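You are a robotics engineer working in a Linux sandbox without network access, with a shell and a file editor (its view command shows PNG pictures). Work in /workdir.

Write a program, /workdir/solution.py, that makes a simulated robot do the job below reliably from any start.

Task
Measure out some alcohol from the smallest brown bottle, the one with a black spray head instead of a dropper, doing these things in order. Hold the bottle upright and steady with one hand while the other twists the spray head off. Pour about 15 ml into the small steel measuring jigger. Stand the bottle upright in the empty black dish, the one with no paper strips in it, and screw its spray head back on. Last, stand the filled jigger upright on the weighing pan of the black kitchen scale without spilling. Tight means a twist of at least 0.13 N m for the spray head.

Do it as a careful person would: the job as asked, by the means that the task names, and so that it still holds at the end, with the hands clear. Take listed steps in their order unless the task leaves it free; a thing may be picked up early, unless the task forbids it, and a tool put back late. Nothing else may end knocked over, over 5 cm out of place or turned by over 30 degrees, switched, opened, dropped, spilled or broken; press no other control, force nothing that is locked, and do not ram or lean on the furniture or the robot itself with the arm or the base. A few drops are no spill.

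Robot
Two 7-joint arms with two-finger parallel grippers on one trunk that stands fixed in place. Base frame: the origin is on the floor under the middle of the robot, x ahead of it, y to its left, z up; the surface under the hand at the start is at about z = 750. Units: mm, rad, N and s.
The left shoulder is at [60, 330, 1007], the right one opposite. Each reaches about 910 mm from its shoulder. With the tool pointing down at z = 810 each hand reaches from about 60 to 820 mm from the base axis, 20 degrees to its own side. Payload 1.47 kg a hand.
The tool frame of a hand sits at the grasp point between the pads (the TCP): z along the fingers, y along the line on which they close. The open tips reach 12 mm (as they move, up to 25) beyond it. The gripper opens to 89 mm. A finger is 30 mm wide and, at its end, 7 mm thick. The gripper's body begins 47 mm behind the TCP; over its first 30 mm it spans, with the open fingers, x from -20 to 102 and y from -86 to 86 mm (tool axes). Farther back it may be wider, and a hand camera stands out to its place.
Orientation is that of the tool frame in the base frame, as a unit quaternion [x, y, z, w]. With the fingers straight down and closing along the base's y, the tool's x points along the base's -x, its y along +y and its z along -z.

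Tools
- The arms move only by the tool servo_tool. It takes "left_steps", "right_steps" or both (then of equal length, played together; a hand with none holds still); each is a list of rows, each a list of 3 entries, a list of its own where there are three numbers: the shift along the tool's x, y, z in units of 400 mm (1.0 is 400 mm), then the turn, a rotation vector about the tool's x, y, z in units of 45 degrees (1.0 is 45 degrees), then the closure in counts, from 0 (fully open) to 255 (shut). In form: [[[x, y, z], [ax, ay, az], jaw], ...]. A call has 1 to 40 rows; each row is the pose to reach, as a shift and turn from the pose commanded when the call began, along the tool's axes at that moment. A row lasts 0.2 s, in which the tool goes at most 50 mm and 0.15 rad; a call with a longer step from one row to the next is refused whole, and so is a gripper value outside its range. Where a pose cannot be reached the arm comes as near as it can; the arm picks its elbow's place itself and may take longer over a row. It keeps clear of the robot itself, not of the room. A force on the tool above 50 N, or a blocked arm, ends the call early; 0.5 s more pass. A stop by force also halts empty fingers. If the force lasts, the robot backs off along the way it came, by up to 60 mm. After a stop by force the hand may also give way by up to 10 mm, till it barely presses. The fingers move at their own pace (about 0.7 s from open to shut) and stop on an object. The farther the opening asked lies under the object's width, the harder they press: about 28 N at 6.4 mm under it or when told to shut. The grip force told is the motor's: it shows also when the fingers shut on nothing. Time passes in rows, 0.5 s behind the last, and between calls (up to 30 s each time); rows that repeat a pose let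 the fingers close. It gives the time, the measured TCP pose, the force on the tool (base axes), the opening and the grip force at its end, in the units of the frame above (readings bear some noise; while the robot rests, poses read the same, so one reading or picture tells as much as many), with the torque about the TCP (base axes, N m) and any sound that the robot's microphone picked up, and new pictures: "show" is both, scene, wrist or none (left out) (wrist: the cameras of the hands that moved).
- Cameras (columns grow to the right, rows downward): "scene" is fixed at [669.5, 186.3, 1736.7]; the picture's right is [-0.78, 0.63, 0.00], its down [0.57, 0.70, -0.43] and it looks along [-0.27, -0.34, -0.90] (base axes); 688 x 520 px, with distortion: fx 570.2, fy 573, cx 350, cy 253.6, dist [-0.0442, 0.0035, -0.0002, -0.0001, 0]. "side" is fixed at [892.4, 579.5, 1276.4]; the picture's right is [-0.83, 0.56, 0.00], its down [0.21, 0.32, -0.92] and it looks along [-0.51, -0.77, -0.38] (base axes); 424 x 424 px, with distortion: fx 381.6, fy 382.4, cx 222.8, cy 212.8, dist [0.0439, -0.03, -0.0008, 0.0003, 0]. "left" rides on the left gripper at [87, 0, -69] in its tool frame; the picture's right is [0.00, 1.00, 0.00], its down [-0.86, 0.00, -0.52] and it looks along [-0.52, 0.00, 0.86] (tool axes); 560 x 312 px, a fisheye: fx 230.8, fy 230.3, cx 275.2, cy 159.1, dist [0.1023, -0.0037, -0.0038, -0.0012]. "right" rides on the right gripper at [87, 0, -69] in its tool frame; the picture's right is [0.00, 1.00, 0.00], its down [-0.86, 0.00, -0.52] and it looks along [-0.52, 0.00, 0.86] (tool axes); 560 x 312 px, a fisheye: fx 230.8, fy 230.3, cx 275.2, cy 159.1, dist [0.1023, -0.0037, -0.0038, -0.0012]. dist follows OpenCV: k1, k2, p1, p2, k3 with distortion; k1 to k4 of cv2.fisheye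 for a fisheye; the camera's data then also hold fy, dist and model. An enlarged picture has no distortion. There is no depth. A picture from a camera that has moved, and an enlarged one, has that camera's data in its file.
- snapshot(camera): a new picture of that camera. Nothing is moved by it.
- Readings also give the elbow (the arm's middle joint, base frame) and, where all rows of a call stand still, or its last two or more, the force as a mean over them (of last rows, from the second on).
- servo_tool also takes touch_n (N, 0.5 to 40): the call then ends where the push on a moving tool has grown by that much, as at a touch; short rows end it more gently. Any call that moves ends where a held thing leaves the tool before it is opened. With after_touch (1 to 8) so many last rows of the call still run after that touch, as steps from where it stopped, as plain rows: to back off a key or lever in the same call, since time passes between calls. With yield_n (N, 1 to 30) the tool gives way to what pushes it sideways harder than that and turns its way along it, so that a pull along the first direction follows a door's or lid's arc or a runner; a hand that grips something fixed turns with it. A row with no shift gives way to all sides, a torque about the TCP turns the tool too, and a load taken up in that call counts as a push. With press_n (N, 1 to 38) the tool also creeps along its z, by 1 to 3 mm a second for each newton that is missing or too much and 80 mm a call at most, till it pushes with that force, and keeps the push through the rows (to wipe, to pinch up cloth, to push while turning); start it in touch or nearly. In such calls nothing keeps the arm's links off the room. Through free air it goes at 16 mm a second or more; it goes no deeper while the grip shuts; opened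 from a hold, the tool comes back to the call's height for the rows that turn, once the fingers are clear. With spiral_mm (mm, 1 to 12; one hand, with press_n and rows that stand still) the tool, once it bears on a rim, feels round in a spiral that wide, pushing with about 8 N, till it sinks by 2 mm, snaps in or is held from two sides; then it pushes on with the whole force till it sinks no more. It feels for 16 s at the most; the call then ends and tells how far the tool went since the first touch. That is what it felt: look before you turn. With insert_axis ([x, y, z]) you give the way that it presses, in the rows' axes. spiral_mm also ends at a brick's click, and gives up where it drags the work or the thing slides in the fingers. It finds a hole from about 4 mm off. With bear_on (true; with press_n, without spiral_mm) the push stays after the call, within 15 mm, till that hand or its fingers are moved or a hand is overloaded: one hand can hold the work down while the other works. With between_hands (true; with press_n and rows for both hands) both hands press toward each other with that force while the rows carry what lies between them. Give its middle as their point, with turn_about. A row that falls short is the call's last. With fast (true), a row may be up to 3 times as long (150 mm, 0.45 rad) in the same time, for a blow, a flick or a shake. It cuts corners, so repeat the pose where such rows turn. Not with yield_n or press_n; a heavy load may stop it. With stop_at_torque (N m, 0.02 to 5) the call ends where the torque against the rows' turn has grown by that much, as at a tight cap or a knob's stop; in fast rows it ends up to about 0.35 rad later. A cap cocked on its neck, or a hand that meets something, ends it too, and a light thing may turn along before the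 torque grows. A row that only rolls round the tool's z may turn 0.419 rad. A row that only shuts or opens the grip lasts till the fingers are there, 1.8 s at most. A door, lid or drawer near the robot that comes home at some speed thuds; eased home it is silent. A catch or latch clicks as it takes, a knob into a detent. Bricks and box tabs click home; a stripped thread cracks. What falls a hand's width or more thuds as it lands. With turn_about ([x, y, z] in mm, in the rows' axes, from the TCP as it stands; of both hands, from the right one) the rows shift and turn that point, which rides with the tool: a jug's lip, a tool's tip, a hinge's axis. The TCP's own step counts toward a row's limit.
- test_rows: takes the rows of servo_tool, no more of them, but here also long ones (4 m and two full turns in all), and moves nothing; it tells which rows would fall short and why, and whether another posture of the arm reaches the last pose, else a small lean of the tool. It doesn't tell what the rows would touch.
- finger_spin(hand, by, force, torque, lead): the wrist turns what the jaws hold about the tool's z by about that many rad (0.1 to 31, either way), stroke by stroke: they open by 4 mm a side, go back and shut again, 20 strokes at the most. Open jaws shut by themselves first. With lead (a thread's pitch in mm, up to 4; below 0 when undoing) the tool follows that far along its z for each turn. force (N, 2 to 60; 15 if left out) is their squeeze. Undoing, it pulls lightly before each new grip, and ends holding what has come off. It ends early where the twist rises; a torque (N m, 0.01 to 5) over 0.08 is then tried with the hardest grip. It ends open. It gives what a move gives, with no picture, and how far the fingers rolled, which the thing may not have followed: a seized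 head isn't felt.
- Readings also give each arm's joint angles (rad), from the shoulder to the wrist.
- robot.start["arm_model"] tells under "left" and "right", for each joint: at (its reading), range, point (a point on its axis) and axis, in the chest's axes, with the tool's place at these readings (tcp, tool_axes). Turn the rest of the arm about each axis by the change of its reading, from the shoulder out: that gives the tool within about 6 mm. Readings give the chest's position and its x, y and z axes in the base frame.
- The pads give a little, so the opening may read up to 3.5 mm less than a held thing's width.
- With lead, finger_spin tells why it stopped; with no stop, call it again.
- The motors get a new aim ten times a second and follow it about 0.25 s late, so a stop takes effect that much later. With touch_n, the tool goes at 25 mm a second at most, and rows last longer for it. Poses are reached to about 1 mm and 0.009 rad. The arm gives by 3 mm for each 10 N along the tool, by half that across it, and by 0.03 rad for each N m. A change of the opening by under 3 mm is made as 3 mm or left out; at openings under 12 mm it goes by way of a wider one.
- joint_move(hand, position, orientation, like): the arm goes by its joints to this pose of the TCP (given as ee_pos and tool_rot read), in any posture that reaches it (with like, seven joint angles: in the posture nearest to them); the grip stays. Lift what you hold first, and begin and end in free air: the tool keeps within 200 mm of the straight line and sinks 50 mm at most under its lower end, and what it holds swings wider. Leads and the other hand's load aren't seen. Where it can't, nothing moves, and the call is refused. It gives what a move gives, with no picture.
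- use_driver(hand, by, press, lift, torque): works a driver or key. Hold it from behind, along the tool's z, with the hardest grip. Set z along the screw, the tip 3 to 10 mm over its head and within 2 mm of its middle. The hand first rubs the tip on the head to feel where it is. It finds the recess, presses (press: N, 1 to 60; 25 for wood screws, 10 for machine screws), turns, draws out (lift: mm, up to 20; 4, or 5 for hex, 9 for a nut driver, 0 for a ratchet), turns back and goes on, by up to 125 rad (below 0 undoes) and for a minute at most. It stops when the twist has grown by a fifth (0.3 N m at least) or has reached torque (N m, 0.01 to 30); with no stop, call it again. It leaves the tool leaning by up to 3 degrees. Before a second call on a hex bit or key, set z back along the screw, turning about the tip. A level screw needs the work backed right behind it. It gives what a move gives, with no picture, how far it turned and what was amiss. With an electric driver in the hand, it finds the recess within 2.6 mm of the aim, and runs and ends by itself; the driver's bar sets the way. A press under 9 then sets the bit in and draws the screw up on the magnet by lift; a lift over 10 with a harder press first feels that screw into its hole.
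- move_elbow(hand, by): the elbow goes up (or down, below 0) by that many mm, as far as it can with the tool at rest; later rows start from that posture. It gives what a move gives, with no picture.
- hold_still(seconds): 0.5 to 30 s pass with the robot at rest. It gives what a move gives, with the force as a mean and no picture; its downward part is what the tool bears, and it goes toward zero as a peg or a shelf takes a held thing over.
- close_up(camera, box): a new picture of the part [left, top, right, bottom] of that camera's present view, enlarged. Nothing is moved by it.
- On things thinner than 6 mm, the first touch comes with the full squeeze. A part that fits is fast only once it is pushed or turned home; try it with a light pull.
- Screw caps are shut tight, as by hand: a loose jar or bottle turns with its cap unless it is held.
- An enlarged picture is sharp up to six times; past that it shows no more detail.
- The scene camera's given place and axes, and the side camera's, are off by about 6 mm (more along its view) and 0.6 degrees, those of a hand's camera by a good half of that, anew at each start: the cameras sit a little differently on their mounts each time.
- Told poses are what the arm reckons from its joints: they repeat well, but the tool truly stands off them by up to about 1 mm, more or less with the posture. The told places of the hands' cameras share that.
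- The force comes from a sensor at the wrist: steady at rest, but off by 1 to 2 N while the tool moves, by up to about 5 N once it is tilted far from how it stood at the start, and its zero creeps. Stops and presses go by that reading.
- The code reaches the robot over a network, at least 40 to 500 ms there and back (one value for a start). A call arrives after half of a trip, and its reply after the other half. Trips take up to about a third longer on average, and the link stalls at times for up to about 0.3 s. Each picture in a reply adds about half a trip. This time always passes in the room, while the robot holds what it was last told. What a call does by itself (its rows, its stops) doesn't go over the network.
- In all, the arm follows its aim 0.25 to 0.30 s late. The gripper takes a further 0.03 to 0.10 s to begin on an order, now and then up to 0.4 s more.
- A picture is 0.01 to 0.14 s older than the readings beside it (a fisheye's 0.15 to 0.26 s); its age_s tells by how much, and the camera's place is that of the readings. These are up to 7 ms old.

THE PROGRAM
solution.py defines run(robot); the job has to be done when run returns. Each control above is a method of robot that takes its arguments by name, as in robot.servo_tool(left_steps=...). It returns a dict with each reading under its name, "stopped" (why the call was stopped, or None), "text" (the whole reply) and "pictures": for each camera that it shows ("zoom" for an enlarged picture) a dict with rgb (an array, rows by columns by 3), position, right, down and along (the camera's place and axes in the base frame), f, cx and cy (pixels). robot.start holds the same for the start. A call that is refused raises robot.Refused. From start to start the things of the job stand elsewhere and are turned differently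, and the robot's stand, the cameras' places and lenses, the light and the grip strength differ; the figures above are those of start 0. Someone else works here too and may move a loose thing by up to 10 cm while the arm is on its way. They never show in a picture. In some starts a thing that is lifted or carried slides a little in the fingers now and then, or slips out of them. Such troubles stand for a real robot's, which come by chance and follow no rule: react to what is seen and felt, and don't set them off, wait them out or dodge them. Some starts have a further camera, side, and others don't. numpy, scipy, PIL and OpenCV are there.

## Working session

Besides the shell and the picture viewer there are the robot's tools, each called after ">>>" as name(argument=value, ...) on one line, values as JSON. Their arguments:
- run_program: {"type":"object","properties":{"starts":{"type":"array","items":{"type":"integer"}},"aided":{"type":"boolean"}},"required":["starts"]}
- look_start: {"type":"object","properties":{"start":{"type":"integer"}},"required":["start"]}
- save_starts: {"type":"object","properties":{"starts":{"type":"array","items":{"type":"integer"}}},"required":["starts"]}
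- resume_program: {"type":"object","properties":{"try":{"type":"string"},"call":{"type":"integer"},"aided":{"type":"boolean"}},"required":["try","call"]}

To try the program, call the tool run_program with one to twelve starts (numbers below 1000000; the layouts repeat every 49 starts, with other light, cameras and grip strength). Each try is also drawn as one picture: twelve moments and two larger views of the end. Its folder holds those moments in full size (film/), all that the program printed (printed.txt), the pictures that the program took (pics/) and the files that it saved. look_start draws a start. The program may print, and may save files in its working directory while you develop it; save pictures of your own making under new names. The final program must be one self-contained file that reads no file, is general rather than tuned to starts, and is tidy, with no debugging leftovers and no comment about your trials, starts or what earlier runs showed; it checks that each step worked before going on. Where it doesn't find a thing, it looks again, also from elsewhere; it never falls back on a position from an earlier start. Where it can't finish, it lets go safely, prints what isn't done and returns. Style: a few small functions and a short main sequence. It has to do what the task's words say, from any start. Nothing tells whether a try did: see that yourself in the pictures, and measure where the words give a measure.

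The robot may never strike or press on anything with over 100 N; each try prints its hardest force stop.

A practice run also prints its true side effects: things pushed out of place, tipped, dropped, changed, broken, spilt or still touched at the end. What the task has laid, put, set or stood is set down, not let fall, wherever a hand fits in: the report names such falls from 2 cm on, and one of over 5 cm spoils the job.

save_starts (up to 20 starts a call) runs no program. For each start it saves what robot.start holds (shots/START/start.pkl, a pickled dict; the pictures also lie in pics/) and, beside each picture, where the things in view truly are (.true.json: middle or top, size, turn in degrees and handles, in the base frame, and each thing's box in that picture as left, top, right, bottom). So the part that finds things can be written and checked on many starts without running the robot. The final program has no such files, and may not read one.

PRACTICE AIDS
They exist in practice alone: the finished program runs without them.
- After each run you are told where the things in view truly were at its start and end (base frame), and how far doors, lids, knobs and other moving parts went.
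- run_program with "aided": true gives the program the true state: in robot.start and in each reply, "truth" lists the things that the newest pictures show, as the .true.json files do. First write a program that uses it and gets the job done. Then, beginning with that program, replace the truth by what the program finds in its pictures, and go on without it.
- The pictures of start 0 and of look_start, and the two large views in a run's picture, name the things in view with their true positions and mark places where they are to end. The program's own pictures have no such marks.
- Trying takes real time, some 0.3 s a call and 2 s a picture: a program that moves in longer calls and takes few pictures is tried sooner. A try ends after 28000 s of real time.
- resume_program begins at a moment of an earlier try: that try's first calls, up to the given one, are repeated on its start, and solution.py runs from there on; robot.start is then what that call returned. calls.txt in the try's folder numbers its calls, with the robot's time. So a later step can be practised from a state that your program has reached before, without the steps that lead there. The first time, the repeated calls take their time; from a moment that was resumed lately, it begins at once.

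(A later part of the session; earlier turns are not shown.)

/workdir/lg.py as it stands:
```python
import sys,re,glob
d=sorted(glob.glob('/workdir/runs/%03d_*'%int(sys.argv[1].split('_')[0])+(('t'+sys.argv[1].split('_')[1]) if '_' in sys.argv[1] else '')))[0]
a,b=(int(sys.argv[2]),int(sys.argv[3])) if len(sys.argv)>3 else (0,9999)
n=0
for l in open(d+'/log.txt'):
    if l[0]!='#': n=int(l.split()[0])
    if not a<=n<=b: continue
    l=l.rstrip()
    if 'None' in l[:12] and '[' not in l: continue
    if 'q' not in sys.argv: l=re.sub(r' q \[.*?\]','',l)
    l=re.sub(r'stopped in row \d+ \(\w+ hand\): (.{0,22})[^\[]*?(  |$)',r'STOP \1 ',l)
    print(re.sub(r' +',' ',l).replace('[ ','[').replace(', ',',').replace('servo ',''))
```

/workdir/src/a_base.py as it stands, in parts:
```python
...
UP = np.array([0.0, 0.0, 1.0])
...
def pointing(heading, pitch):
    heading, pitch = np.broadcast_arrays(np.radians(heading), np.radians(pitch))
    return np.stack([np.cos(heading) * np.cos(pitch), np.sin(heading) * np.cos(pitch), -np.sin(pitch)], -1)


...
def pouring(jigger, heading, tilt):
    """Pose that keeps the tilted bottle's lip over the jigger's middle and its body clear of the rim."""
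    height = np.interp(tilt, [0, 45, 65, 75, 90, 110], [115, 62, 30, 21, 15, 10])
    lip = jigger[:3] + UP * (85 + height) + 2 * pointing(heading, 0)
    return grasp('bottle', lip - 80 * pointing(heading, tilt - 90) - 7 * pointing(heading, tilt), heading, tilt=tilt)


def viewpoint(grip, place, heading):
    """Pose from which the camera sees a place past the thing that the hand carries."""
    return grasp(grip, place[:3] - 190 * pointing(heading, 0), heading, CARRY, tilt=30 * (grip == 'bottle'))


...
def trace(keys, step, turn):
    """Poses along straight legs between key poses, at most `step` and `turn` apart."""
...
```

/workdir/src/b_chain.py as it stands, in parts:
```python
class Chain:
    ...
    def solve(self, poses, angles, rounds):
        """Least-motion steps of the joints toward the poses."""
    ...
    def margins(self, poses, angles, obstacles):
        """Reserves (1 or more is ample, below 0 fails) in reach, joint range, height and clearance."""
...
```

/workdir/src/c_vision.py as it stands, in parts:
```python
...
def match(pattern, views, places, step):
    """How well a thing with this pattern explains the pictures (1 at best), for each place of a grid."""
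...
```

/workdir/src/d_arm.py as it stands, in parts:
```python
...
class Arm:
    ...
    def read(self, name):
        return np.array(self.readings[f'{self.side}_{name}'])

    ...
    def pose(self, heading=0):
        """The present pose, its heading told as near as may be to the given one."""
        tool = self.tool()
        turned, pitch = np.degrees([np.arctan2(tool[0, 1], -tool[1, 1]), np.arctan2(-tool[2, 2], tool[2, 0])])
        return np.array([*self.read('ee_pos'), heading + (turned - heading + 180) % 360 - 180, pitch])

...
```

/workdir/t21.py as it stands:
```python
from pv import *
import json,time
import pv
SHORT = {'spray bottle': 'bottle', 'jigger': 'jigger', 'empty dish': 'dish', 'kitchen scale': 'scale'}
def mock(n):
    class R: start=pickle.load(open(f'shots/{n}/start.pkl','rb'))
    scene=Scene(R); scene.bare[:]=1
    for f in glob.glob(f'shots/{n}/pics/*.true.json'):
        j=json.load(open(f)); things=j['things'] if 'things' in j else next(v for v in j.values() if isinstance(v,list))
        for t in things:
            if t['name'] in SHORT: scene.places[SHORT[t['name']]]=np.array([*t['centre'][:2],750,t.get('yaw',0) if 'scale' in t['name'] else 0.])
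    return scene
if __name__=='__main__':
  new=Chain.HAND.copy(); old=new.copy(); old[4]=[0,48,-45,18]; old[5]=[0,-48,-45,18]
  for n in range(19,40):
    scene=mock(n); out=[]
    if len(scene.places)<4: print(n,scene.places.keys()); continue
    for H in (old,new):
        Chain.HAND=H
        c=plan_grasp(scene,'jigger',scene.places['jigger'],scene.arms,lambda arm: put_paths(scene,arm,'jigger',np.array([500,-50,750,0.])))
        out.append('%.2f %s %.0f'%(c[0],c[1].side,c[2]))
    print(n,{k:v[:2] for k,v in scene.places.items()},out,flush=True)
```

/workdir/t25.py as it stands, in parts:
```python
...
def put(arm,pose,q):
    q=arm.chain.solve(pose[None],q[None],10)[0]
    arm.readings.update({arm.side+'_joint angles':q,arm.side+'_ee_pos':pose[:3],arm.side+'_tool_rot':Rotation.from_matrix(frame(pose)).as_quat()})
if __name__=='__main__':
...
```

```bash
cd /workdir; python lg.py 54_52 0 72 | grep -v "^[0-9]* [0-9.]* [lr] \[" | cut -c1-260; grep -h "probe" runs/054*/log.txt | cut -c1-150
```

```text
1 4.6 l joint [450.2 189.5 1099.6 0.1 75.2] F [-0.4 0. 0. ] Tz 0.0 w 88.9
2 9.0 r joint [450.2 -190.1 1099.9 0.1 74.9] F [-0.3 -0.8 -0.3] Tz 0.04 w 88.9
# rough scale (0.59 [420. 180. 0.]) (0.32 [828. -384. 12.]) (0.31 [216. -432. -48.]) (0.30 [228. -348. 60.]) | true [420,180,750,0,-90] v2
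# fine scale 0.52 [420. 177.6 750. 0. ] | true [420,180,750,0,-90] v3
# rough dish (0.76 [396. -210. 0.]) (0.34 [756. -360. 0.]) (0.33 [480. 210. 0.]) (0.31 [474. 132. 0.]) (0.31 [360. 210. 0.]) (0.27 [714. 546. 0.]) | true [390,-209,750,0,-6] v4
# fine dish 0.83 [388.8 -208.8 750. 0. ] | true [390,-209,750,0,-6] v5
# rough bottle (0.31 [528. 180. 0.]) | true [775,-94,750,0,-50] v6
# fine bottle 0.45 [523.2 178.4 750. 0. ] | true [775,-94,750,0,-50] v7
# rough jigger | true [851,-11,750,0,-1] v8
8 18.1 l joint [539.9 189.8 1029.5 -0.1 34.8] F [-0.1 0.5 0.6] Tz -0.06 w 88.9
9 20.6 r joint [540.2 -189.5 1029.8 -0. 34.8] F [-0.4 -0.2 -0.2] Tz 0.02 w 88.9
# rough jigger (0.71 [852. -8. 0.]) (0.51 [776. -96. 0.]) (0.49 [876. -264. 0.]) (0.48 [896. 312. 0.]) (0.42 [428. -172. 0.]) (0.41 [844. 68. 0.]) | true [851,-11,750,0,-1] v10
# fine jigger 0.86 [848.9 -9.1 750. 0. ] | true [851,-11,750,0,-1] v11
# plan jigger [848.9 -9.1 750. 0. ] ((0.18 left -6.45) (0.22 right 16.99)) | true [851,-11,750,0,-1]
13 27.2 r joint [400.1 -520.1 1099.6 40.1 64.8] F [-0.3 -0.5 -0.5] Tz 0.02 w 88.9
14 29.5 l joint [792.8 -2.9 1009.2 -6.5 30.1] F [-0.3 0.4 0.2] Tz -0.05 w 88.9
# fine jigger 0.76 [851. -11.5 750. 0. ] | true [851,-11,750,0,-1] v12
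# fine jigger 0.93 [850.3 -10.4 750. 0. ] | true [851,-11,750,0,-1] v13
# bring jigger 0.07 [495.7 -50.1 928.5 1. 30. ] -6.62 | true [851,-11,889,0,0]
# fine jigger 0.91 [500. -49.6 750. 0. ] | true [501,-50,750,0,7] v14
# plan bottle [550. -170. 750. 0.] ((inf left -95.30)) | true [775,-94,750,0,-50]
# plan bottle [620. -100. 750. 0.] ((2.30 left -87.90)) | true [775,-94,750,0,-50]
# plan bottle [370. -40. 750. 0.] ((3.04 right -9.54) (2.18 left 9.09)) | true [775,-94,750,0,-50]
# plan bottle [610. 20. 750. 0.] ((2.06 right 85.98) (2.27 left -82.60)) | true [775,-94,750,0,-50]
# plan bottle [630. -40. 750. 0.] ((2.80 right 80.47) (1.72 left -57.85)) | true [775,-94,750,0,-50]
# plan bottle [610. -160. 750. 0.] ((1.75 left -2.26)) | true [775,-94,750,0,-50]
# plan bottle [523.2 178.4 750. 0. ] ((inf left -67.83) (1.59 right 97.79)) | true [775,-94,750,0,-50]
31 74.3 l joint [400.3 520.1 1100.1 -39.9 65. ] F [0.4 -0.2 0.3] Tz 0.0 w 88.9
32 77.5 r joint [532. 113.4 997.9 97.9 15.1] F [-1.3 -0.7 -0.9] Tz -0.19 w 88.9
# fine bottle 0.15 [531.2 192.4 750. 0. ] | true [775,-94,750,0,-50] v15
35 81.8 r joint [449.8 -46.2 980.4 64.8 45.5] F [-0.8 -0.9 -0.9] Tz -0.03 w 88.9
37 84.3 r joint [428.1 102. 980.1 57.3 45.2] F [-0.7 -1.2 -1.1] Tz 0.0 w 88.9
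# rough bottle (0.35 [503.2 118.4 0. ]) | true [775,-94,750,0,-50] v16
# rough fallen bottle (0.55 [355.2 238.4 18. ]) (0.45 [511.2 136.4 78. ]) (0.44 [487.2 244.4 168. ]) (0.40 [385.2 100.4 174. ]) (0.39 [511.2 178.4 -84. ]) | true [775,-94,750,0,-50] v17
# fine fallen bottle 0.24 [508.8 171.2 750. -88.8] | true [775,-94,750,0,-50] v18
40 94.1 r joint [475.4 -70. 979.9 45.4 68.8] F [-0.6 -0.4 -0.5] Tz 0.0 w 88.9
42 96.0 r joint [433.2 17.6 979.6 48.3 53.7] F [-0.3 -0.9 -0.8] Tz 0.03 w 88.9
# rough bottle (0.61 [499.2 -47.6 0. ]) | true [775,-94,750,0,-50] v19
# rough fallen bottle (0.52 [511.2 -65.6 -48. ]) (0.41 [511.2 138.4 84. ]) (0.40 [355.2 120.4 -12. ]) (0.38 [529.2 174.4 -102. ]) | true [775,-94,750,0,-50] v20
# fine fallen bottle 0.26 [510. 140.8 750. -278.4] | true [775,-94,750,0,-50] v21
45 105.7 r joint [437.9 106.1 980.3 57.1 49.2] F [-0.5 -0.5 -0.7] Tz -0.01 w 88.9
47 107.8 r joint [443.5 222.5 980.4 62.8 45.1] F [-0.9 -1. -1.2] Tz -0.02 w 88.9
# rough bottle | true [775,-94,750,0,-50] v22
# rough fallen bottle (0.51 [487.2 248.4 168. ]) (0.50 [355.2 242.4 12. ]) (0.44 [511.2 140.4 78. ]) | true [775,-94,750,0,-50] v23
49 115.5 r joint [549.9 18.8 980.1 40.8 53.5] F [-0.8 -0.2 -0.6] Tz -0.01 w 88.9
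51 117.2 r joint [550.3 123.1 979.9 50.6 48.3] F [-0.6 -0.4 -0.1] Tz -0.02 w 88.9
# rough bottle (0.32 [513.2 126.4 0. ]) | true [775,-94,750,0,-50] v24
# rough fallen bottle (0.48 [509.2 118.4 78. ]) (0.42 [485.2 244.4 168. ]) (0.38 [797.2 124.4 -72. ]) (0.37 [659.2 226.4 6. ]) (0.36 [797.2 184.4 84. ]) (0.35 [725.2 166.4 -84. ]) | true [775,-94,750,0,-50] v25
# fine fallen bottle 0.18 [794.8 129.2 750. -69. ] | true [775,-94,750,0,-50] v26
# fine fallen bottle 0.19 [642.4 227.6 750. 1.2] | true [775,-94,750,0,-50] v27
# fine fallen bottle 0.29 [797.2 197. 750. 88.2] | true [775,-94,750,0,-50] v28
# fine fallen bottle 0.25 [728.2 137.6 750. -256.8] | true [775,-94,750,0,-50] v29
57 130.3 r joint [365.8 63.3 980.2 58.4 72.6] F [-0.7 -0.5 -0.3] Tz -0.01 w 88.9
59 132.3 r joint [335. 125.8 979.9 64.2 53.8] F [0. -0.7 -0.6] Tz 0.03 w 88.9
# rough bottle (0.36 [465.2 18.4 0. ]) (0.36 [329.2 130.4 0. ]) (0.30 [465.2 118.4 0. ]) | true [775,-94,750,0,-50] v30
# rough fallen bottle (0.50 [327.2 130.4 102. ]) (0.49 [327.2 232.4 -102. ]) (0.49 [507.2 136.4 78. ]) (0.44 [501.2 250.4 -72. ]) (0.40 [237.2 82.4 78. ]) (0.40 [471.2 10.4 -66. ]) | true [775,-94,750,0,-50] v31
# fine bottle 0.14 [460. 4.8 750. 0. ] | true [775,-94,750,0,-50] v32
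# fine fallen bottle 0.28 [456.2 24.8 750. -76.8] | true [775,-94,750,0,-50] v33
63 142.0 r joint [474.3 -210.3 980.6 21.9 72.2] F [-0.4 -0.4 -0.1] Tz 0.02 w 88.9
65 144.6 r joint [480.6 -84.9 980.3 36.6 72.3] F [-0.4 -0.6 -0.2] Tz 0.01 w 88.9
# rough bottle (0.47 [499.2 -49.6 0. ]) | true [775,-94,750,0,-50] v34
# rough fallen bottle (0.42 [493.2 -31.6 108. ]) | true [775,-94,750,0,-50] v35
67 153.2 r joint [447. 250.1 980. 64. 45.2] F [-0.8 -0.5 -0.4] Tz -0.04 w 88.9
69 156.3 r joint [458.7 385.4 979.8 68.1 45. ] F [-0.8 -1. -0.3] Tz -0.03 w 88.9
# rough bottle | true [775,-94,750,0,-50] v36
# rough fallen bottle | true [775,-94,750,0,-50] v37
# FAILED cannot find the bottle again
71 166.3 r joint [399.9 -519.7 1099.9 39.9 65. ] F [-0.4 -0.2 0. ] Tz 0.01 w 88.9
# probe dish 0.27 [ 438.6 -178.2  750.     0. ] [ 426.6 -168.   750.     0. ] | true [425, -166, 750, 0, -12] v48
# probe dish 0.63 [ 425.4 -165.6  750.     0. ] [ 426.6 -168.   750.     0. ] | true [425, -166, 750, 0, -12] v49
# probe scale 0.39 [370.8  80.4 750.    0. ] [368.4  78.  750.    0. ] | true [370, 80, 750, 0, -90] v55
# probe scale 0.29 [370.8  80.4 750.    0. ] [368.4  78.  750.    0. ] | true [370, 80, 750, 0, -90] v56
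# probe dish 0.28 [ 457.8 -376.2  750.     0. ] [ 462.6 -347.4  750.     0. ] | true [465, -346, 750, 0, -38] v44
# probe dish 0.30 [ 465.  -349.2  750.     0. ] [ 462.6 -347.4  750.     0. ] | true [465, -346, 750, 0, -38] v45
# probe dish 0.38 [ 240.6 -156.6  750.     0. ] [ 258.6 -137.4  750.     0. ] | true [260, -138, 750, 0, -125] v49
# probe dish 0.38 [ 261.  -135.6  750.     0. ] [ 258.6 -137.4  750.     0. ] | true [260, -138, 750, 0, -125] v50
# probe scale 0.46 [372.  127.2 750.    0. ] [372.  124.8 750.    0. ] | true [370, 130, 750, 0, -90] v56
# probe scale 0.34 [370.8 127.2 750.    0. ] [372.  124.8 750.    0. ] | true [370, 130, 750, 0, -90] v57
# probe dish 0.36 [417.   -7.2 750.    0. ] [393.6 -10.2 750.    0. ] | true [393, -8, 750, 0, -30] v46
# probe dish 0.65 [392.4  -8.4 750.    0. ] [393.6 -10.2 750.    0. ] | true [393, -8, 750, 0, -30] v47
# probe scale 0.37 [370.8 180.  750.   -1.2] [374.4 177.6 750.    0. ] | true [370, 180, 750, 0, -90] v62
# probe scale 0.43 [373.2 180.  750.    0. ] [374.4 177.6 750.    0. ] | true [370, 180, 750, 0, -90] v63
# probe dish 0.26 [ 399.6 -217.8  750.     0. ] [ 396.6 -195.   750.     0. ] | true [396, -191, 750, 0, 6] v44
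# probe dish 0.67 [ 396.  -193.2  750.     0. ] [ 396.6 -195.   750.     0. ] | true [396, -191, 750, 0, 6] v45
# probe scale 0.36 [418.8 128.4 750.    0. ] [416.4 128.4 750.    0. ] | true [420, 130, 750, 0, -90] v51
# probe scale 0.24 [416.4 128.4 750.   -1.2] [416.4 128.4 750.    0. ] | true [420, 130, 750, 0, -90] v52
# probe dish 0.22 [268.8 -91.8 750.    0. ] [273.  -97.2 750.    0. ] | true [274, -96, 750, 0, 161] v48
# probe dish 0.66 [273.  -95.4 750.    0. ] [273.  -97.2 750.    0. ] | true [274, -96, 750, 0, 161] v49
# probe scale 0.42 [369.6 177.6 750.    0. ] [369.6 176.4 750.    0. ] | true [370, 180, 750, 0, -90] v55
# probe scale 0.29 [370.8 178.8 750.    1.2] [369.6 176.4 750.    0. ] | true [370, 180, 750, 0, -90] v56
# probe dish 0.29 [ 231.6 -212.4  750.     0. ] [ 250.8 -188.4  750.     0. ] | true [253, -188, 750, 0, -37] v49
# probe dish 0.48 [ 252.6 -188.4  750.     0. ] [ 250.8 -188.4  750.     0. ] | true [253, -188, 750, 0, -37] v50
# probe scale 0.51 [370.8 267.6 750.   -2.4] [370.8 230.4 750.    0. ] | true [370, 230, 750, 0, -90] v56
# probe scale 0.38 [370.8 229.2 750.    0. ] [370.8 230.4 750.    0. ] | true [370, 230, 750, 0, -90] v57
# probe dish 0.25 [ 269.4 -158.4  750.     0. ] [ 256.2 -136.8  750.     0. ] | true [251, -135, 750, 0, 86] v51
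# probe dish 0.38 [ 256.2 -135.   750.     0. ] [ 256.2 -136.8  750.     0. ] | true [251, -135, 750, 0, 86] v52
# probe scale 0.47 [368.4 109.2 750.   -2.4] [368.4  79.2 750.    0. ] | true [370, 80, 750, 0, -90] v58
# probe scale 0.31 [367.2  76.8 750.    0. ] [368.4  79.2 750.    0. ] | true [370, 80, 750, 0, -90] v59
# probe dish 0.28 [ 238.2 -124.8  750.     0. ] [ 244.2 -112.8  750.     0. ] | true [238, -113, 750, 0, 178] v54
# probe dish 0.44 [ 244.2 -110.4  750.     0. ] [ 244.2 -112.8  750.     0. ] | true [238, -113, 750, 0, 178] v55
# probe scale 0.40 [372.  128.4 750.    0. ] [372.  128.4 750.    0. ] | true [370, 130, 750, 0, -90] v61
# probe scale 0.39 [369.6 128.4 750.    0. ] [372.  128.4 750.    0. ] | true [370, 130, 750, 0, -90] v62
# probe dish 0.32 [ 342. -162.  750.    0.] [ 312. -159.  750.    0.] | true [310, -160, 750, 0, 78] v46
# probe dish 0.65 [ 310.8 -160.2  750.     0. ] [ 312. -159.  750.    0.] | true [310, -160, 750, 0, 78] v47
# probe scale 0.39 [418.8 132.  750.    0. ] [418.8 129.6 750.    0. ] | true [420, 130, 750, 0, -90] v53
# probe scale 0.32 [416.4 130.8 750.   -1.2] [418.8 129.6 750.    0. ] | true [420, 130, 750, 0, -90] v54
```

```bash
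cd /workdir; cat > t29.py <<'E'
import glob,re,numpy as np,collections
S=collections.defaultdict(list)
for d in sorted(glob.glob('/workdir/runs/04[2456]_*')+glob.glob('/workdir/runs/05[4-9]_*')):
    look=0
    for l in open(d+'/log.txt'):
        if l.startswith('# plan'): break
        if ' r joint' in l: look+=1
        m=re.match(r'# fine (\w+) ([-\d.]+) \[(.*?)\] \| true \[(.*?)\]',l)
        if m:
            p=np.array(m[3].split(),float); t=np.array(m[4].split(','),float)
            S[m[1],bool(np.hypot(*(p-t)[:2])<20),look].append(float(m[2]))
for k in sorted(S): print(k,len(S[k]),sorted(S[k]))
E
python t29.py; cat > t26.py <<'E'
from t25 import *
s=mock(36); H=s.arms[0]; j=np.array([510.7,-58.3,750,0])
put(H,np.array([408.3,-131.8,934.2,-74.,15.]),np.array([-1.4,-0.2,2.2,2.4,2.4,0.9,-2.6]))
h=-56.5
for name,keys in (('planned',[viewpoint('bottle',j,h),*[pouring(j,h,t) for t in (0,45,75,105)]]),
   ('done',[viewpoint('bottle',j,h),pouring(j+[*(25*UP-35*pointing(h,0)),0],h,45),*[pouring(j,h,t) for t in (59,67,75,85,105)]])):
    q=H.read('joint angles')[None]; last=H.pose(); print(name)
    for k in keys:
        for p in trace([last,k],50,10): q=H.chain.solve(p[None],q,2)
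        last=k; print('  ',k.round(0),q[0].round(1),H.chain.margins(k[None],q,())[0].clip(-9,1).round(1))
E
python t26.py; python pv.py 54_52 1 7
```

```text
planned
   [414.  88. 930. -56.  45.] [-1.3  0.6  2.1  2.5  2.  -0.3 -2.5] [1. 1. 1. 1. 1. 1. 1.]
   [504. -48. 912. -56.  15.] [-1.6 -0.3  2.2  2.4  2.6  0.9 -2.6] [1. 1. 1. 1. 1. 1. 1.]
   [491. -29. 881. -56.  60.] [-1.6 -0.3  2.3  2.2  1.1  0.4 -1.1] [1. 1. 1. 1. 1. 1. 1.]
   [489. -26. 860. -56.  90.] [-1.6 -0.6  2.2  1.8  0.6  1.  -0.7] [1. 1. 1. 1. 1. 1. 1.]
   [494. -33. 870. -56. 120.] [-2.  -1.1  2.3  0.9  0.5  1.9 -0.5] [1. 1. 1. 1. 1. 1. 1.]
done
   [414.  88. 930. -56.  45.] [-1.3  0.6  2.1  2.5  2.  -0.3 -2.5] [1. 1. 1. 1. 1. 1. 1.]
   [472.   0. 906. -56.  60.] [-0.4  0.8  1.4  1.9  2.1 -0.8 -2.7] [1.  0.9 1.  1.  1.  1.  1. ]
   [490. -27. 868. -56.  74.] [ 0.   1.   1.2  1.4  2.1 -1.1 -2.8] [1.  0.5 1.  1.  1.  1.  1. ]
   [489. -26. 862. -56.  82.] [ 0.2  1.1  1.2  1.2  2.1 -1.3 -2.9] [1.  0.3 1.  1.  1.  1.  1. ]
   [489. -26. 860. -56.  90.] [ 0.4  1.2  1.2  0.8  2.1 -1.5 -3. ] [ 1. -0.  1.  1.  1.  1.  1.]
   [490. -27. 863. -56. 100.] [ 0.4  1.4  1.4  0.8  1.8 -1.7 -2.9] [-9.  -0.1  1.   1.   1.   1.   1. ]
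   [494. -33. 870. -56. 120.] [ 0.4  1.4  1.5  0.8  1.8 -1.7 -2.9] [-9.  -0.1  1.   1.   1.   1.   1. ]Traceback (most recent call last):
  File "/workdir/t29.py", line 11, in <module>
    S[m[1],bool(np.hypot(*(p-t)[:2])<20),look].append(float(m[2]))
                           ~^~
ValueError: operands could not be broadcast together with shapes (4,) (5,) 
```

View /workdir/v/a.png

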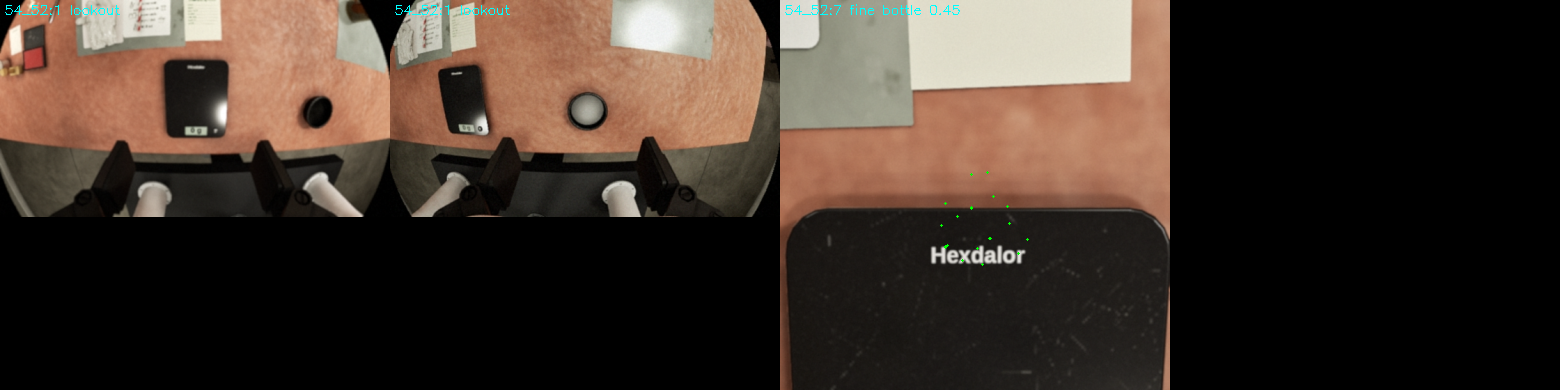

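```bash
cd /workdir; sed -i 's/np.hypot(\*(p-t)\[:2\])/np.hypot(*(p[:2]-t[:2]))/' t29.py; python t29.py
```

```text
('bottle', False, 1) 104 [0.0, 0.0, 0.0, 0.0, 0.0, 0.01, 0.01, 0.01, 0.01, 0.01, 0.01, 0.01, 0.01, 0.01, 0.01, 0.01, 0.01, 0.01, 0.01, 0.01, 0.01, 0.02, 0.02, 0.02, 0.02, 0.02, 0.02, 0.07, 0.1, 0.12, 0.15, 0.15, 0.16, 0.16, 0.17, 0.18, 0.18, 0.18, 0.19, 0.19, 0.2, 0.2, 0.2, 0.21, 0.21, 0.22, 0.22, 0.22, 0.22, 0.22, 0.23, 0.23, 0.23, 0.23, 0.24, 0.24, 0.24, 0.24, 0.24, 0.25, 0.25, 0.25, 0.25, 0.25, 0.26, 0.26, 0.26, 0.26, 0.26, 0.26, 0.26, 0.26, 0.26, 0.26, 0.26, 0.27, 0.27, 0.27, 0.27, 0.27, 0.27, 0.27, 0.27, 0.27, 0.27, 0.28, 0.28, 0.28, 0.28, 0.28, 0.28, 0.28, 0.28, 0.28, 0.29, 0.29, 0.29, 0.3, 0.3, 0.3, 0.31, 0.31, 0.33, 0.45]
('bottle', True, 2) 52 [0.62, 0.62, 0.63, 0.63, 0.63, 0.64, 0.65, 0.65, 0.65, 0.66, 0.66, 0.66, 0.66, 0.66, 0.66, 0.67, 0.67, 0.67, 0.67, 0.67, 0.68, 0.68, 0.68, 0.68, 0.68, 0.69, 0.69, 0.7, 0.7, 0.7, 0.71, 0.72, 0.72, 0.72, 0.72, 0.72, 0.72, 0.73, 0.74, 0.74, 0.75, 0.76, 0.77, 0.77, 0.78, 0.78, 0.78, 0.79, 0.79, 0.79, 0.79, 0.82]
('dish', False, 1) 1 [0.13]
('dish', False, 2) 2 [0.18, 0.26]
('dish', False, 3) 4 [0.16, 0.2, 0.21, 0.21]
('dish', True, 1) 53 [0.4, 0.42, 0.42, 0.44, 0.45, 0.46, 0.46, 0.48, 0.49, 0.59, 0.6, 0.66, 0.72, 0.73, 0.81, 0.82, 0.82, 0.83, 0.83, 0.83, 0.83, 0.83, 0.83, 0.83, 0.83, 0.83, 0.83, 0.83, 0.84, 0.85, 0.85, 0.86, 0.86, 0.86, 0.86, 0.87, 0.87, 0.87, 0.88, 0.88, 0.88, 0.88, 0.88, 0.88, 0.89, 0.89, 0.89, 0.89, 0.89, 0.89, 0.9, 0.9, 0.9]
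('dish', True, 4) 1 [0.57]
('jigger', False, 1) 51 [0.0, 0.0, 0.0, 0.0, 0.0, 0.0, 0.0, 0.0, 0.0, 0.0, 0.0, 0.0, 0.0, 0.0, 0.0, 0.0, 0.0, 0.01, 0.01, 0.01, 0.01, 0.01, 0.02, 0.03, 0.04, 0.13, 0.14, 0.16, 0.17, 0.18, 0.18, 0.2, 0.2, 0.24, 0.25, 0.26, 0.26, 0.26, 0.27, 0.27, 0.28, 0.29, 0.3, 0.31, 0.31, 0.32, 0.33, 0.33, 0.34, 0.36, 0.37]
('jigger', True, 2) 53 [0.65, 0.66, 0.74, 0.74, 0.75, 0.75, 0.75, 0.76, 0.77, 0.77, 0.77, 0.78, 0.8, 0.8, 0.81, 0.81, 0.81, 0.83, 0.84, 0.84, 0.84, 0.84, 0.85, 0.85, 0.85, 0.86, 0.86, 0.86, 0.86, 0.86, 0.86, 0.86, 0.87, 0.87, 0.87, 0.87, 0.88, 0.88, 0.89, 0.89, 0.9, 0.9, 0.91, 0.91, 0.92, 0.92, 0.92, 0.92, 0.93, 0.93, 0.94, 0.94, 0.95]
('scale', True, 1) 53 [0.46, 0.47, 0.48, 0.48, 0.48, 0.48, 0.48, 0.48, 0.48, 0.49, 0.49, 0.5, 0.5, 0.5, 0.5, 0.5, 0.5, 0.5, 0.51, 0.51, 0.51, 0.51, 0.51, 0.52, 0.52, 0.53, 0.53, 0.53, 0.53, 0.54, 0.54, 0.54, 0.55, 0.55, 0.55, 0.55, 0.55, 0.56, 0.56, 0.57, 0.57, 0.58, 0.58, 0.58, 0.59, 0.59, 0.6, 0.61, 0.62, 0.62, 0.62, 0.62, 0.64]
```

```bash
cd /workdir && wc -l src/*.py && cat src/a_base.py && cat src/b_chain.py
```

```text
   99 src/a_base.py
   75 src/b_chain.py
  183 src/c_vision.py
  166 src/d_arm.py
  121 src/e_scene.py
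  459 src/f_job.py
   85 src/z_dev.py
 1188 total
"""Measure 15 ml out of the spray bottle into the jigger, close the bottle in the empty dish, weigh the jigger.

Lengths are in mm and angles in degrees. A pose is (x, y, z, heading, pitch): the fingers point along the
heading, so many degrees below level, and close along a level line. A place is (x, y, z, yaw) of a thing's foot.
"""
from collections import namedtuple
from contextlib import suppress

import cv2
import numpy as np
from scipy import ndimage
from scipy.spatial.transform import Rotation

TABLE = 750.0
UP = np.array([0.0, 0.0, 1.0])
# the thing held, the hand's pitch, the height of the grasp, how far the thing's axis lies beyond the TCP,
# the opening to come in with and the width held
Grip = namedtuple('Grip', 'thing pitch height depth opening width')
GRIP = {'bottle': Grip('bottle', 15, 40, 8, 62, 37.2),
        'jigger': Grip('jigger', 30, 36, 5, 60, 30.4),
        'head': Grip('head', 8, 76, 15, 50, 22),
        'twist': Grip('head', 90, 93, 0, 36, 22),
        'fallen bottle': Grip('fallen bottle', 50, 29, 0, 80, 38.5),
        'fallen jigger': Grip('fallen jigger', 50, 29, 0, 80, 34),
        'fallen head': Grip('fallen head', 50, 29, 0, 60, 24),
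        'raise bottle': Grip('fallen bottle', 105, 21, 8, 56, 37.2),
        'raise jigger': Grip('fallen jigger', 120, 26.5, 5, 56, 32.5),
        'raise head': Grip('fallen head', 98, 12, 15, 44, 22)}
CARRY = 140     # lift that clears the other things
STROKE = 35     # the twisting hand turns this far either way before it would meet the holding hand's camera
LOSS = 'the held thing left the tool'


class Failed(Exception):
    """A step did not work out."""


class Unreachable(Failed):
    """No hand gets at a thing."""


class Slipped(Failed):
    """What a hand held has slipped out of it."""


# ---------------------------------------------------------------- poses and paths

def pointing(heading, pitch):
    heading, pitch = np.broadcast_arrays(np.radians(heading), np.radians(pitch))
    return np.stack([np.cos(heading) * np.cos(pitch), np.sin(heading) * np.cos(pitch), -np.sin(pitch)], -1)


def frame(pose):
    heading, pitch = pose[..., 3], pose[..., 4]
    return np.stack([pointing(heading, pitch - 90), pointing(heading - 90, 0), pointing(heading, pitch)], -1)


def grasp(kind, foot, heading, up=0, back=0, tilt=0):
    """Pose of a hand that holds a thing whose foot is there, or that waits so far above and behind it."""
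    _, pitch, height, depth, _, _ = GRIP[kind]
    tcp = (np.asarray(foot)[..., :3] + UP * up + height * pointing(heading, tilt - 90)
           - (depth + back) * pointing(heading, pitch + tilt))
    return np.stack(np.broadcast_arrays(*np.moveaxis(tcp, -1, 0), heading, pitch + tilt), -1)


def approach(kind, foot, heading):
    """Key poses on the way to a thing: high up, where the camera sees all of it, and at it."""
    return [grasp(kind, foot, heading, 190, 60), grasp(kind, foot, heading, 30, 90), grasp(kind, foot, heading)]


def pouring(jigger, heading, tilt):
    """Pose that keeps the tilted bottle's lip over the jigger's middle and its body clear of the rim."""
    height = np.interp(tilt, [0, 45, 65, 75, 90, 110], [115, 62, 30, 21, 15, 10])
    lip = jigger[:3] + UP * (85 + height) + 2 * pointing(heading, 0)
    return grasp('bottle', lip - 80 * pointing(heading, tilt - 90) - 7 * pointing(heading, tilt), heading, tilt=tilt)


def viewpoint(grip, place, heading):
    """Pose from which the camera sees a place past the thing that the hand carries."""
    return grasp(grip, place[:3] - 190 * pointing(heading, 0), heading, CARRY, tilt=30 * (grip == 'bottle'))


def scatter(middle, spread, seed, count=2000):
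    """Trial headings about a middle one, and a small cost for leaving it."""
    off = np.random.default_rng(seed).uniform(-1, 1, count)
    return middle + spread * off, 0.3 * off ** 2


def trace(keys, step, turn):
    """Poses along straight legs between key poses, at most `step` and `turn` apart."""
    way = []
    for start, end in zip(keys, keys[1:]):
        leg = np.asarray(end) - start
        count = max(np.linalg.norm(leg[..., :3], axis=-1).max() / step,
                    np.linalg.norm(leg[..., 3:], axis=-1).max() / turn)
        way += [start + leg * part for part in np.linspace(0, 1, int(count) + 2)[1:]]
    return way


class Chain:
    """An arm's kinematics, to foresee whether the servo gets along a path."""

    # balls (x, y, z, radius) that stand for the hand, in the tool frame
    HAND = np.array([[0, 36, 10, 8], [0, -36, 10, 8], [0, 38, -15, 9], [0, -38, -15, 9], [0, 58, -55, 22],
                     [0, -58, -55, 22], [0, 0, -85, 42], [-36, 0, -90, 22], [0, 0, -150, 42], [87, 0, -75, 20]])
    LINKS = [55, 52, 45, 80]  # radii of the wrist, the housing on its side, the forearm next to that, and the elbow

    def __init__(self, start, side):
        model, chest = start['arm_model'][side], np.array(start['chest position'])
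        self.zero, (self.low, self.high) = np.array(model['at']), np.array(model['range']).T
        self.points, self.axes = model['point'] + chest, np.array(model['axis'])
        self.tcp, self.tool = model['tcp'] + chest, np.array(model['tool_axes']).T
        self.cross, self.sign = np.cross(np.eye(3), self.axes[:, None]), 1 if side == 'left' else -1
        self.trunk = [(-105, 0, 30, 2000), *((*(arm['point'][0] + chest)[:2], 80, 1080) for arm in start['arm_model'].values())]

    def forward(self, angles):
        """TCP, tool axes, joint places and joint axes for each row of joint angles."""
        turn = (angles - self.zero)[..., None, None]
        turns = np.eye(3) + np.sin(turn) * self.cross + (1 - np.cos(turn)) * (self.cross @ self.cross)
        rotation, shift, points, axes = np.tile(np.eye(3), (len(angles), 1, 1)), 0, [], []
        for joint in range(7):
            points.append(rotation @ self.points[joint] + shift)
            axes.append(rotation @ self.axes[joint])
            rotation = rotation @ turns[:, joint]
            shift = points[-1] - rotation @ self.points[joint]
        return rotation @ self.tcp + shift, rotation @ self.tool, np.stack(points, 1), np.stack(axes, 1)

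    def solve(self, poses, angles, rounds):
        """Least-motion steps of the joints toward the poses."""
        for _ in range(rounds):
            tcp, tool, points, axes = self.forward(angles)
            error = np.hstack([(poses[:, :3] - tcp) / 300, np.cross(tool, frame(poses), axis=1).sum(2) / 2])
            effect = np.concatenate([np.cross(axes, tcp[:, None] - points) / 300, axes], 2)
            normal = effect.transpose(0, 2, 1) @ effect + 1e-3 * np.eye(6)
            step = (effect @ np.linalg.solve(normal, error[..., None]))[..., 0]
            step /= np.maximum(1, np.abs(step).max(1, keepdims=True) / 0.4)
            angles = np.clip(angles + step, self.low, self.high)
        return angles

    def margins(self, poses, angles, obstacles):
        """Reserves (1 or more is ample, below 0 fails) in reach, joint range, height and clearance."""
        tcp, tool, points, axes = self.forward(angles)
        miss = np.linalg.norm(tcp - poses[:, :3], axis=1) + 100 * np.abs(tool - frame(poses)).max((1, 2))
        housing = points[:, 5] + 48 * self.sign * axes[:, 5]
        links = np.stack([points[:, 5], housing, housing + 90 * self.sign * axes[:, 4], points[:, 3]], 1)
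        balls = np.hstack([tcp[:, None] + self.HAND[:, :3] @ tool.transpose(0, 2, 1), links])
        x, y, radius, top = np.array([*obstacles, *self.trunk]).T[..., None, None]
        beside, above = np.hypot(balls[..., 0] - x, balls[..., 1] - y) - radius, balls[..., 2] - top
        gaps = np.hypot(np.maximum(beside, 0), np.maximum(above, 0)).min(0) - [*self.HAND[:, 3], *self.LINKS]
        return np.stack([2 - miss / 2, np.minimum(angles - self.low, self.high - angles).min(1) / 0.4 - 0.1,
                         (2.8 - angles[:, 3]) / 0.3, (links[..., 2] - self.LINKS - TABLE - 10).min(1) / 60,
                         (points[:, 3, 2] - TABLE - 130) / 80, gaps[:, :4].min(1) / 15, gaps[:, 4:].min(1) / 30], 1)

    def cost(self, keys, angles, obstacles):
        """How tight each path is for an arm that sets out in those postures; infinite where it fails."""
        alive, worst = np.arange(len(angles)), np.ones((len(angles), 7))
        for poses in [keys[0], *trace(keys, 50, 10)]:
            before, angles = angles, self.solve(poses[alive], angles, 2)
            worst[alive] = np.minimum(worst[alive], self.margins(poses[alive], angles, obstacles))
            good = (worst[alive].min(1) > 0) & (np.abs(angles - before).max(1) < 0.5)
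            alive, angles = alive[good], angles[good]
            if not len(alive):
                break
        cost = np.full(len(worst), np.inf)
        cost[alive] = ((1 - worst[alive]) ** 2).sum(1)
        return cost

    def postures(self, poses, now):
        """One posture for each pose, found from a random guess or from the present one."""
        guesses = 0.8 * np.random.default_rng(0).uniform(self.low, self.high, (len(poses), 7))
        guesses[::5] = now
        return self.solve(poses, guesses, 25)
```

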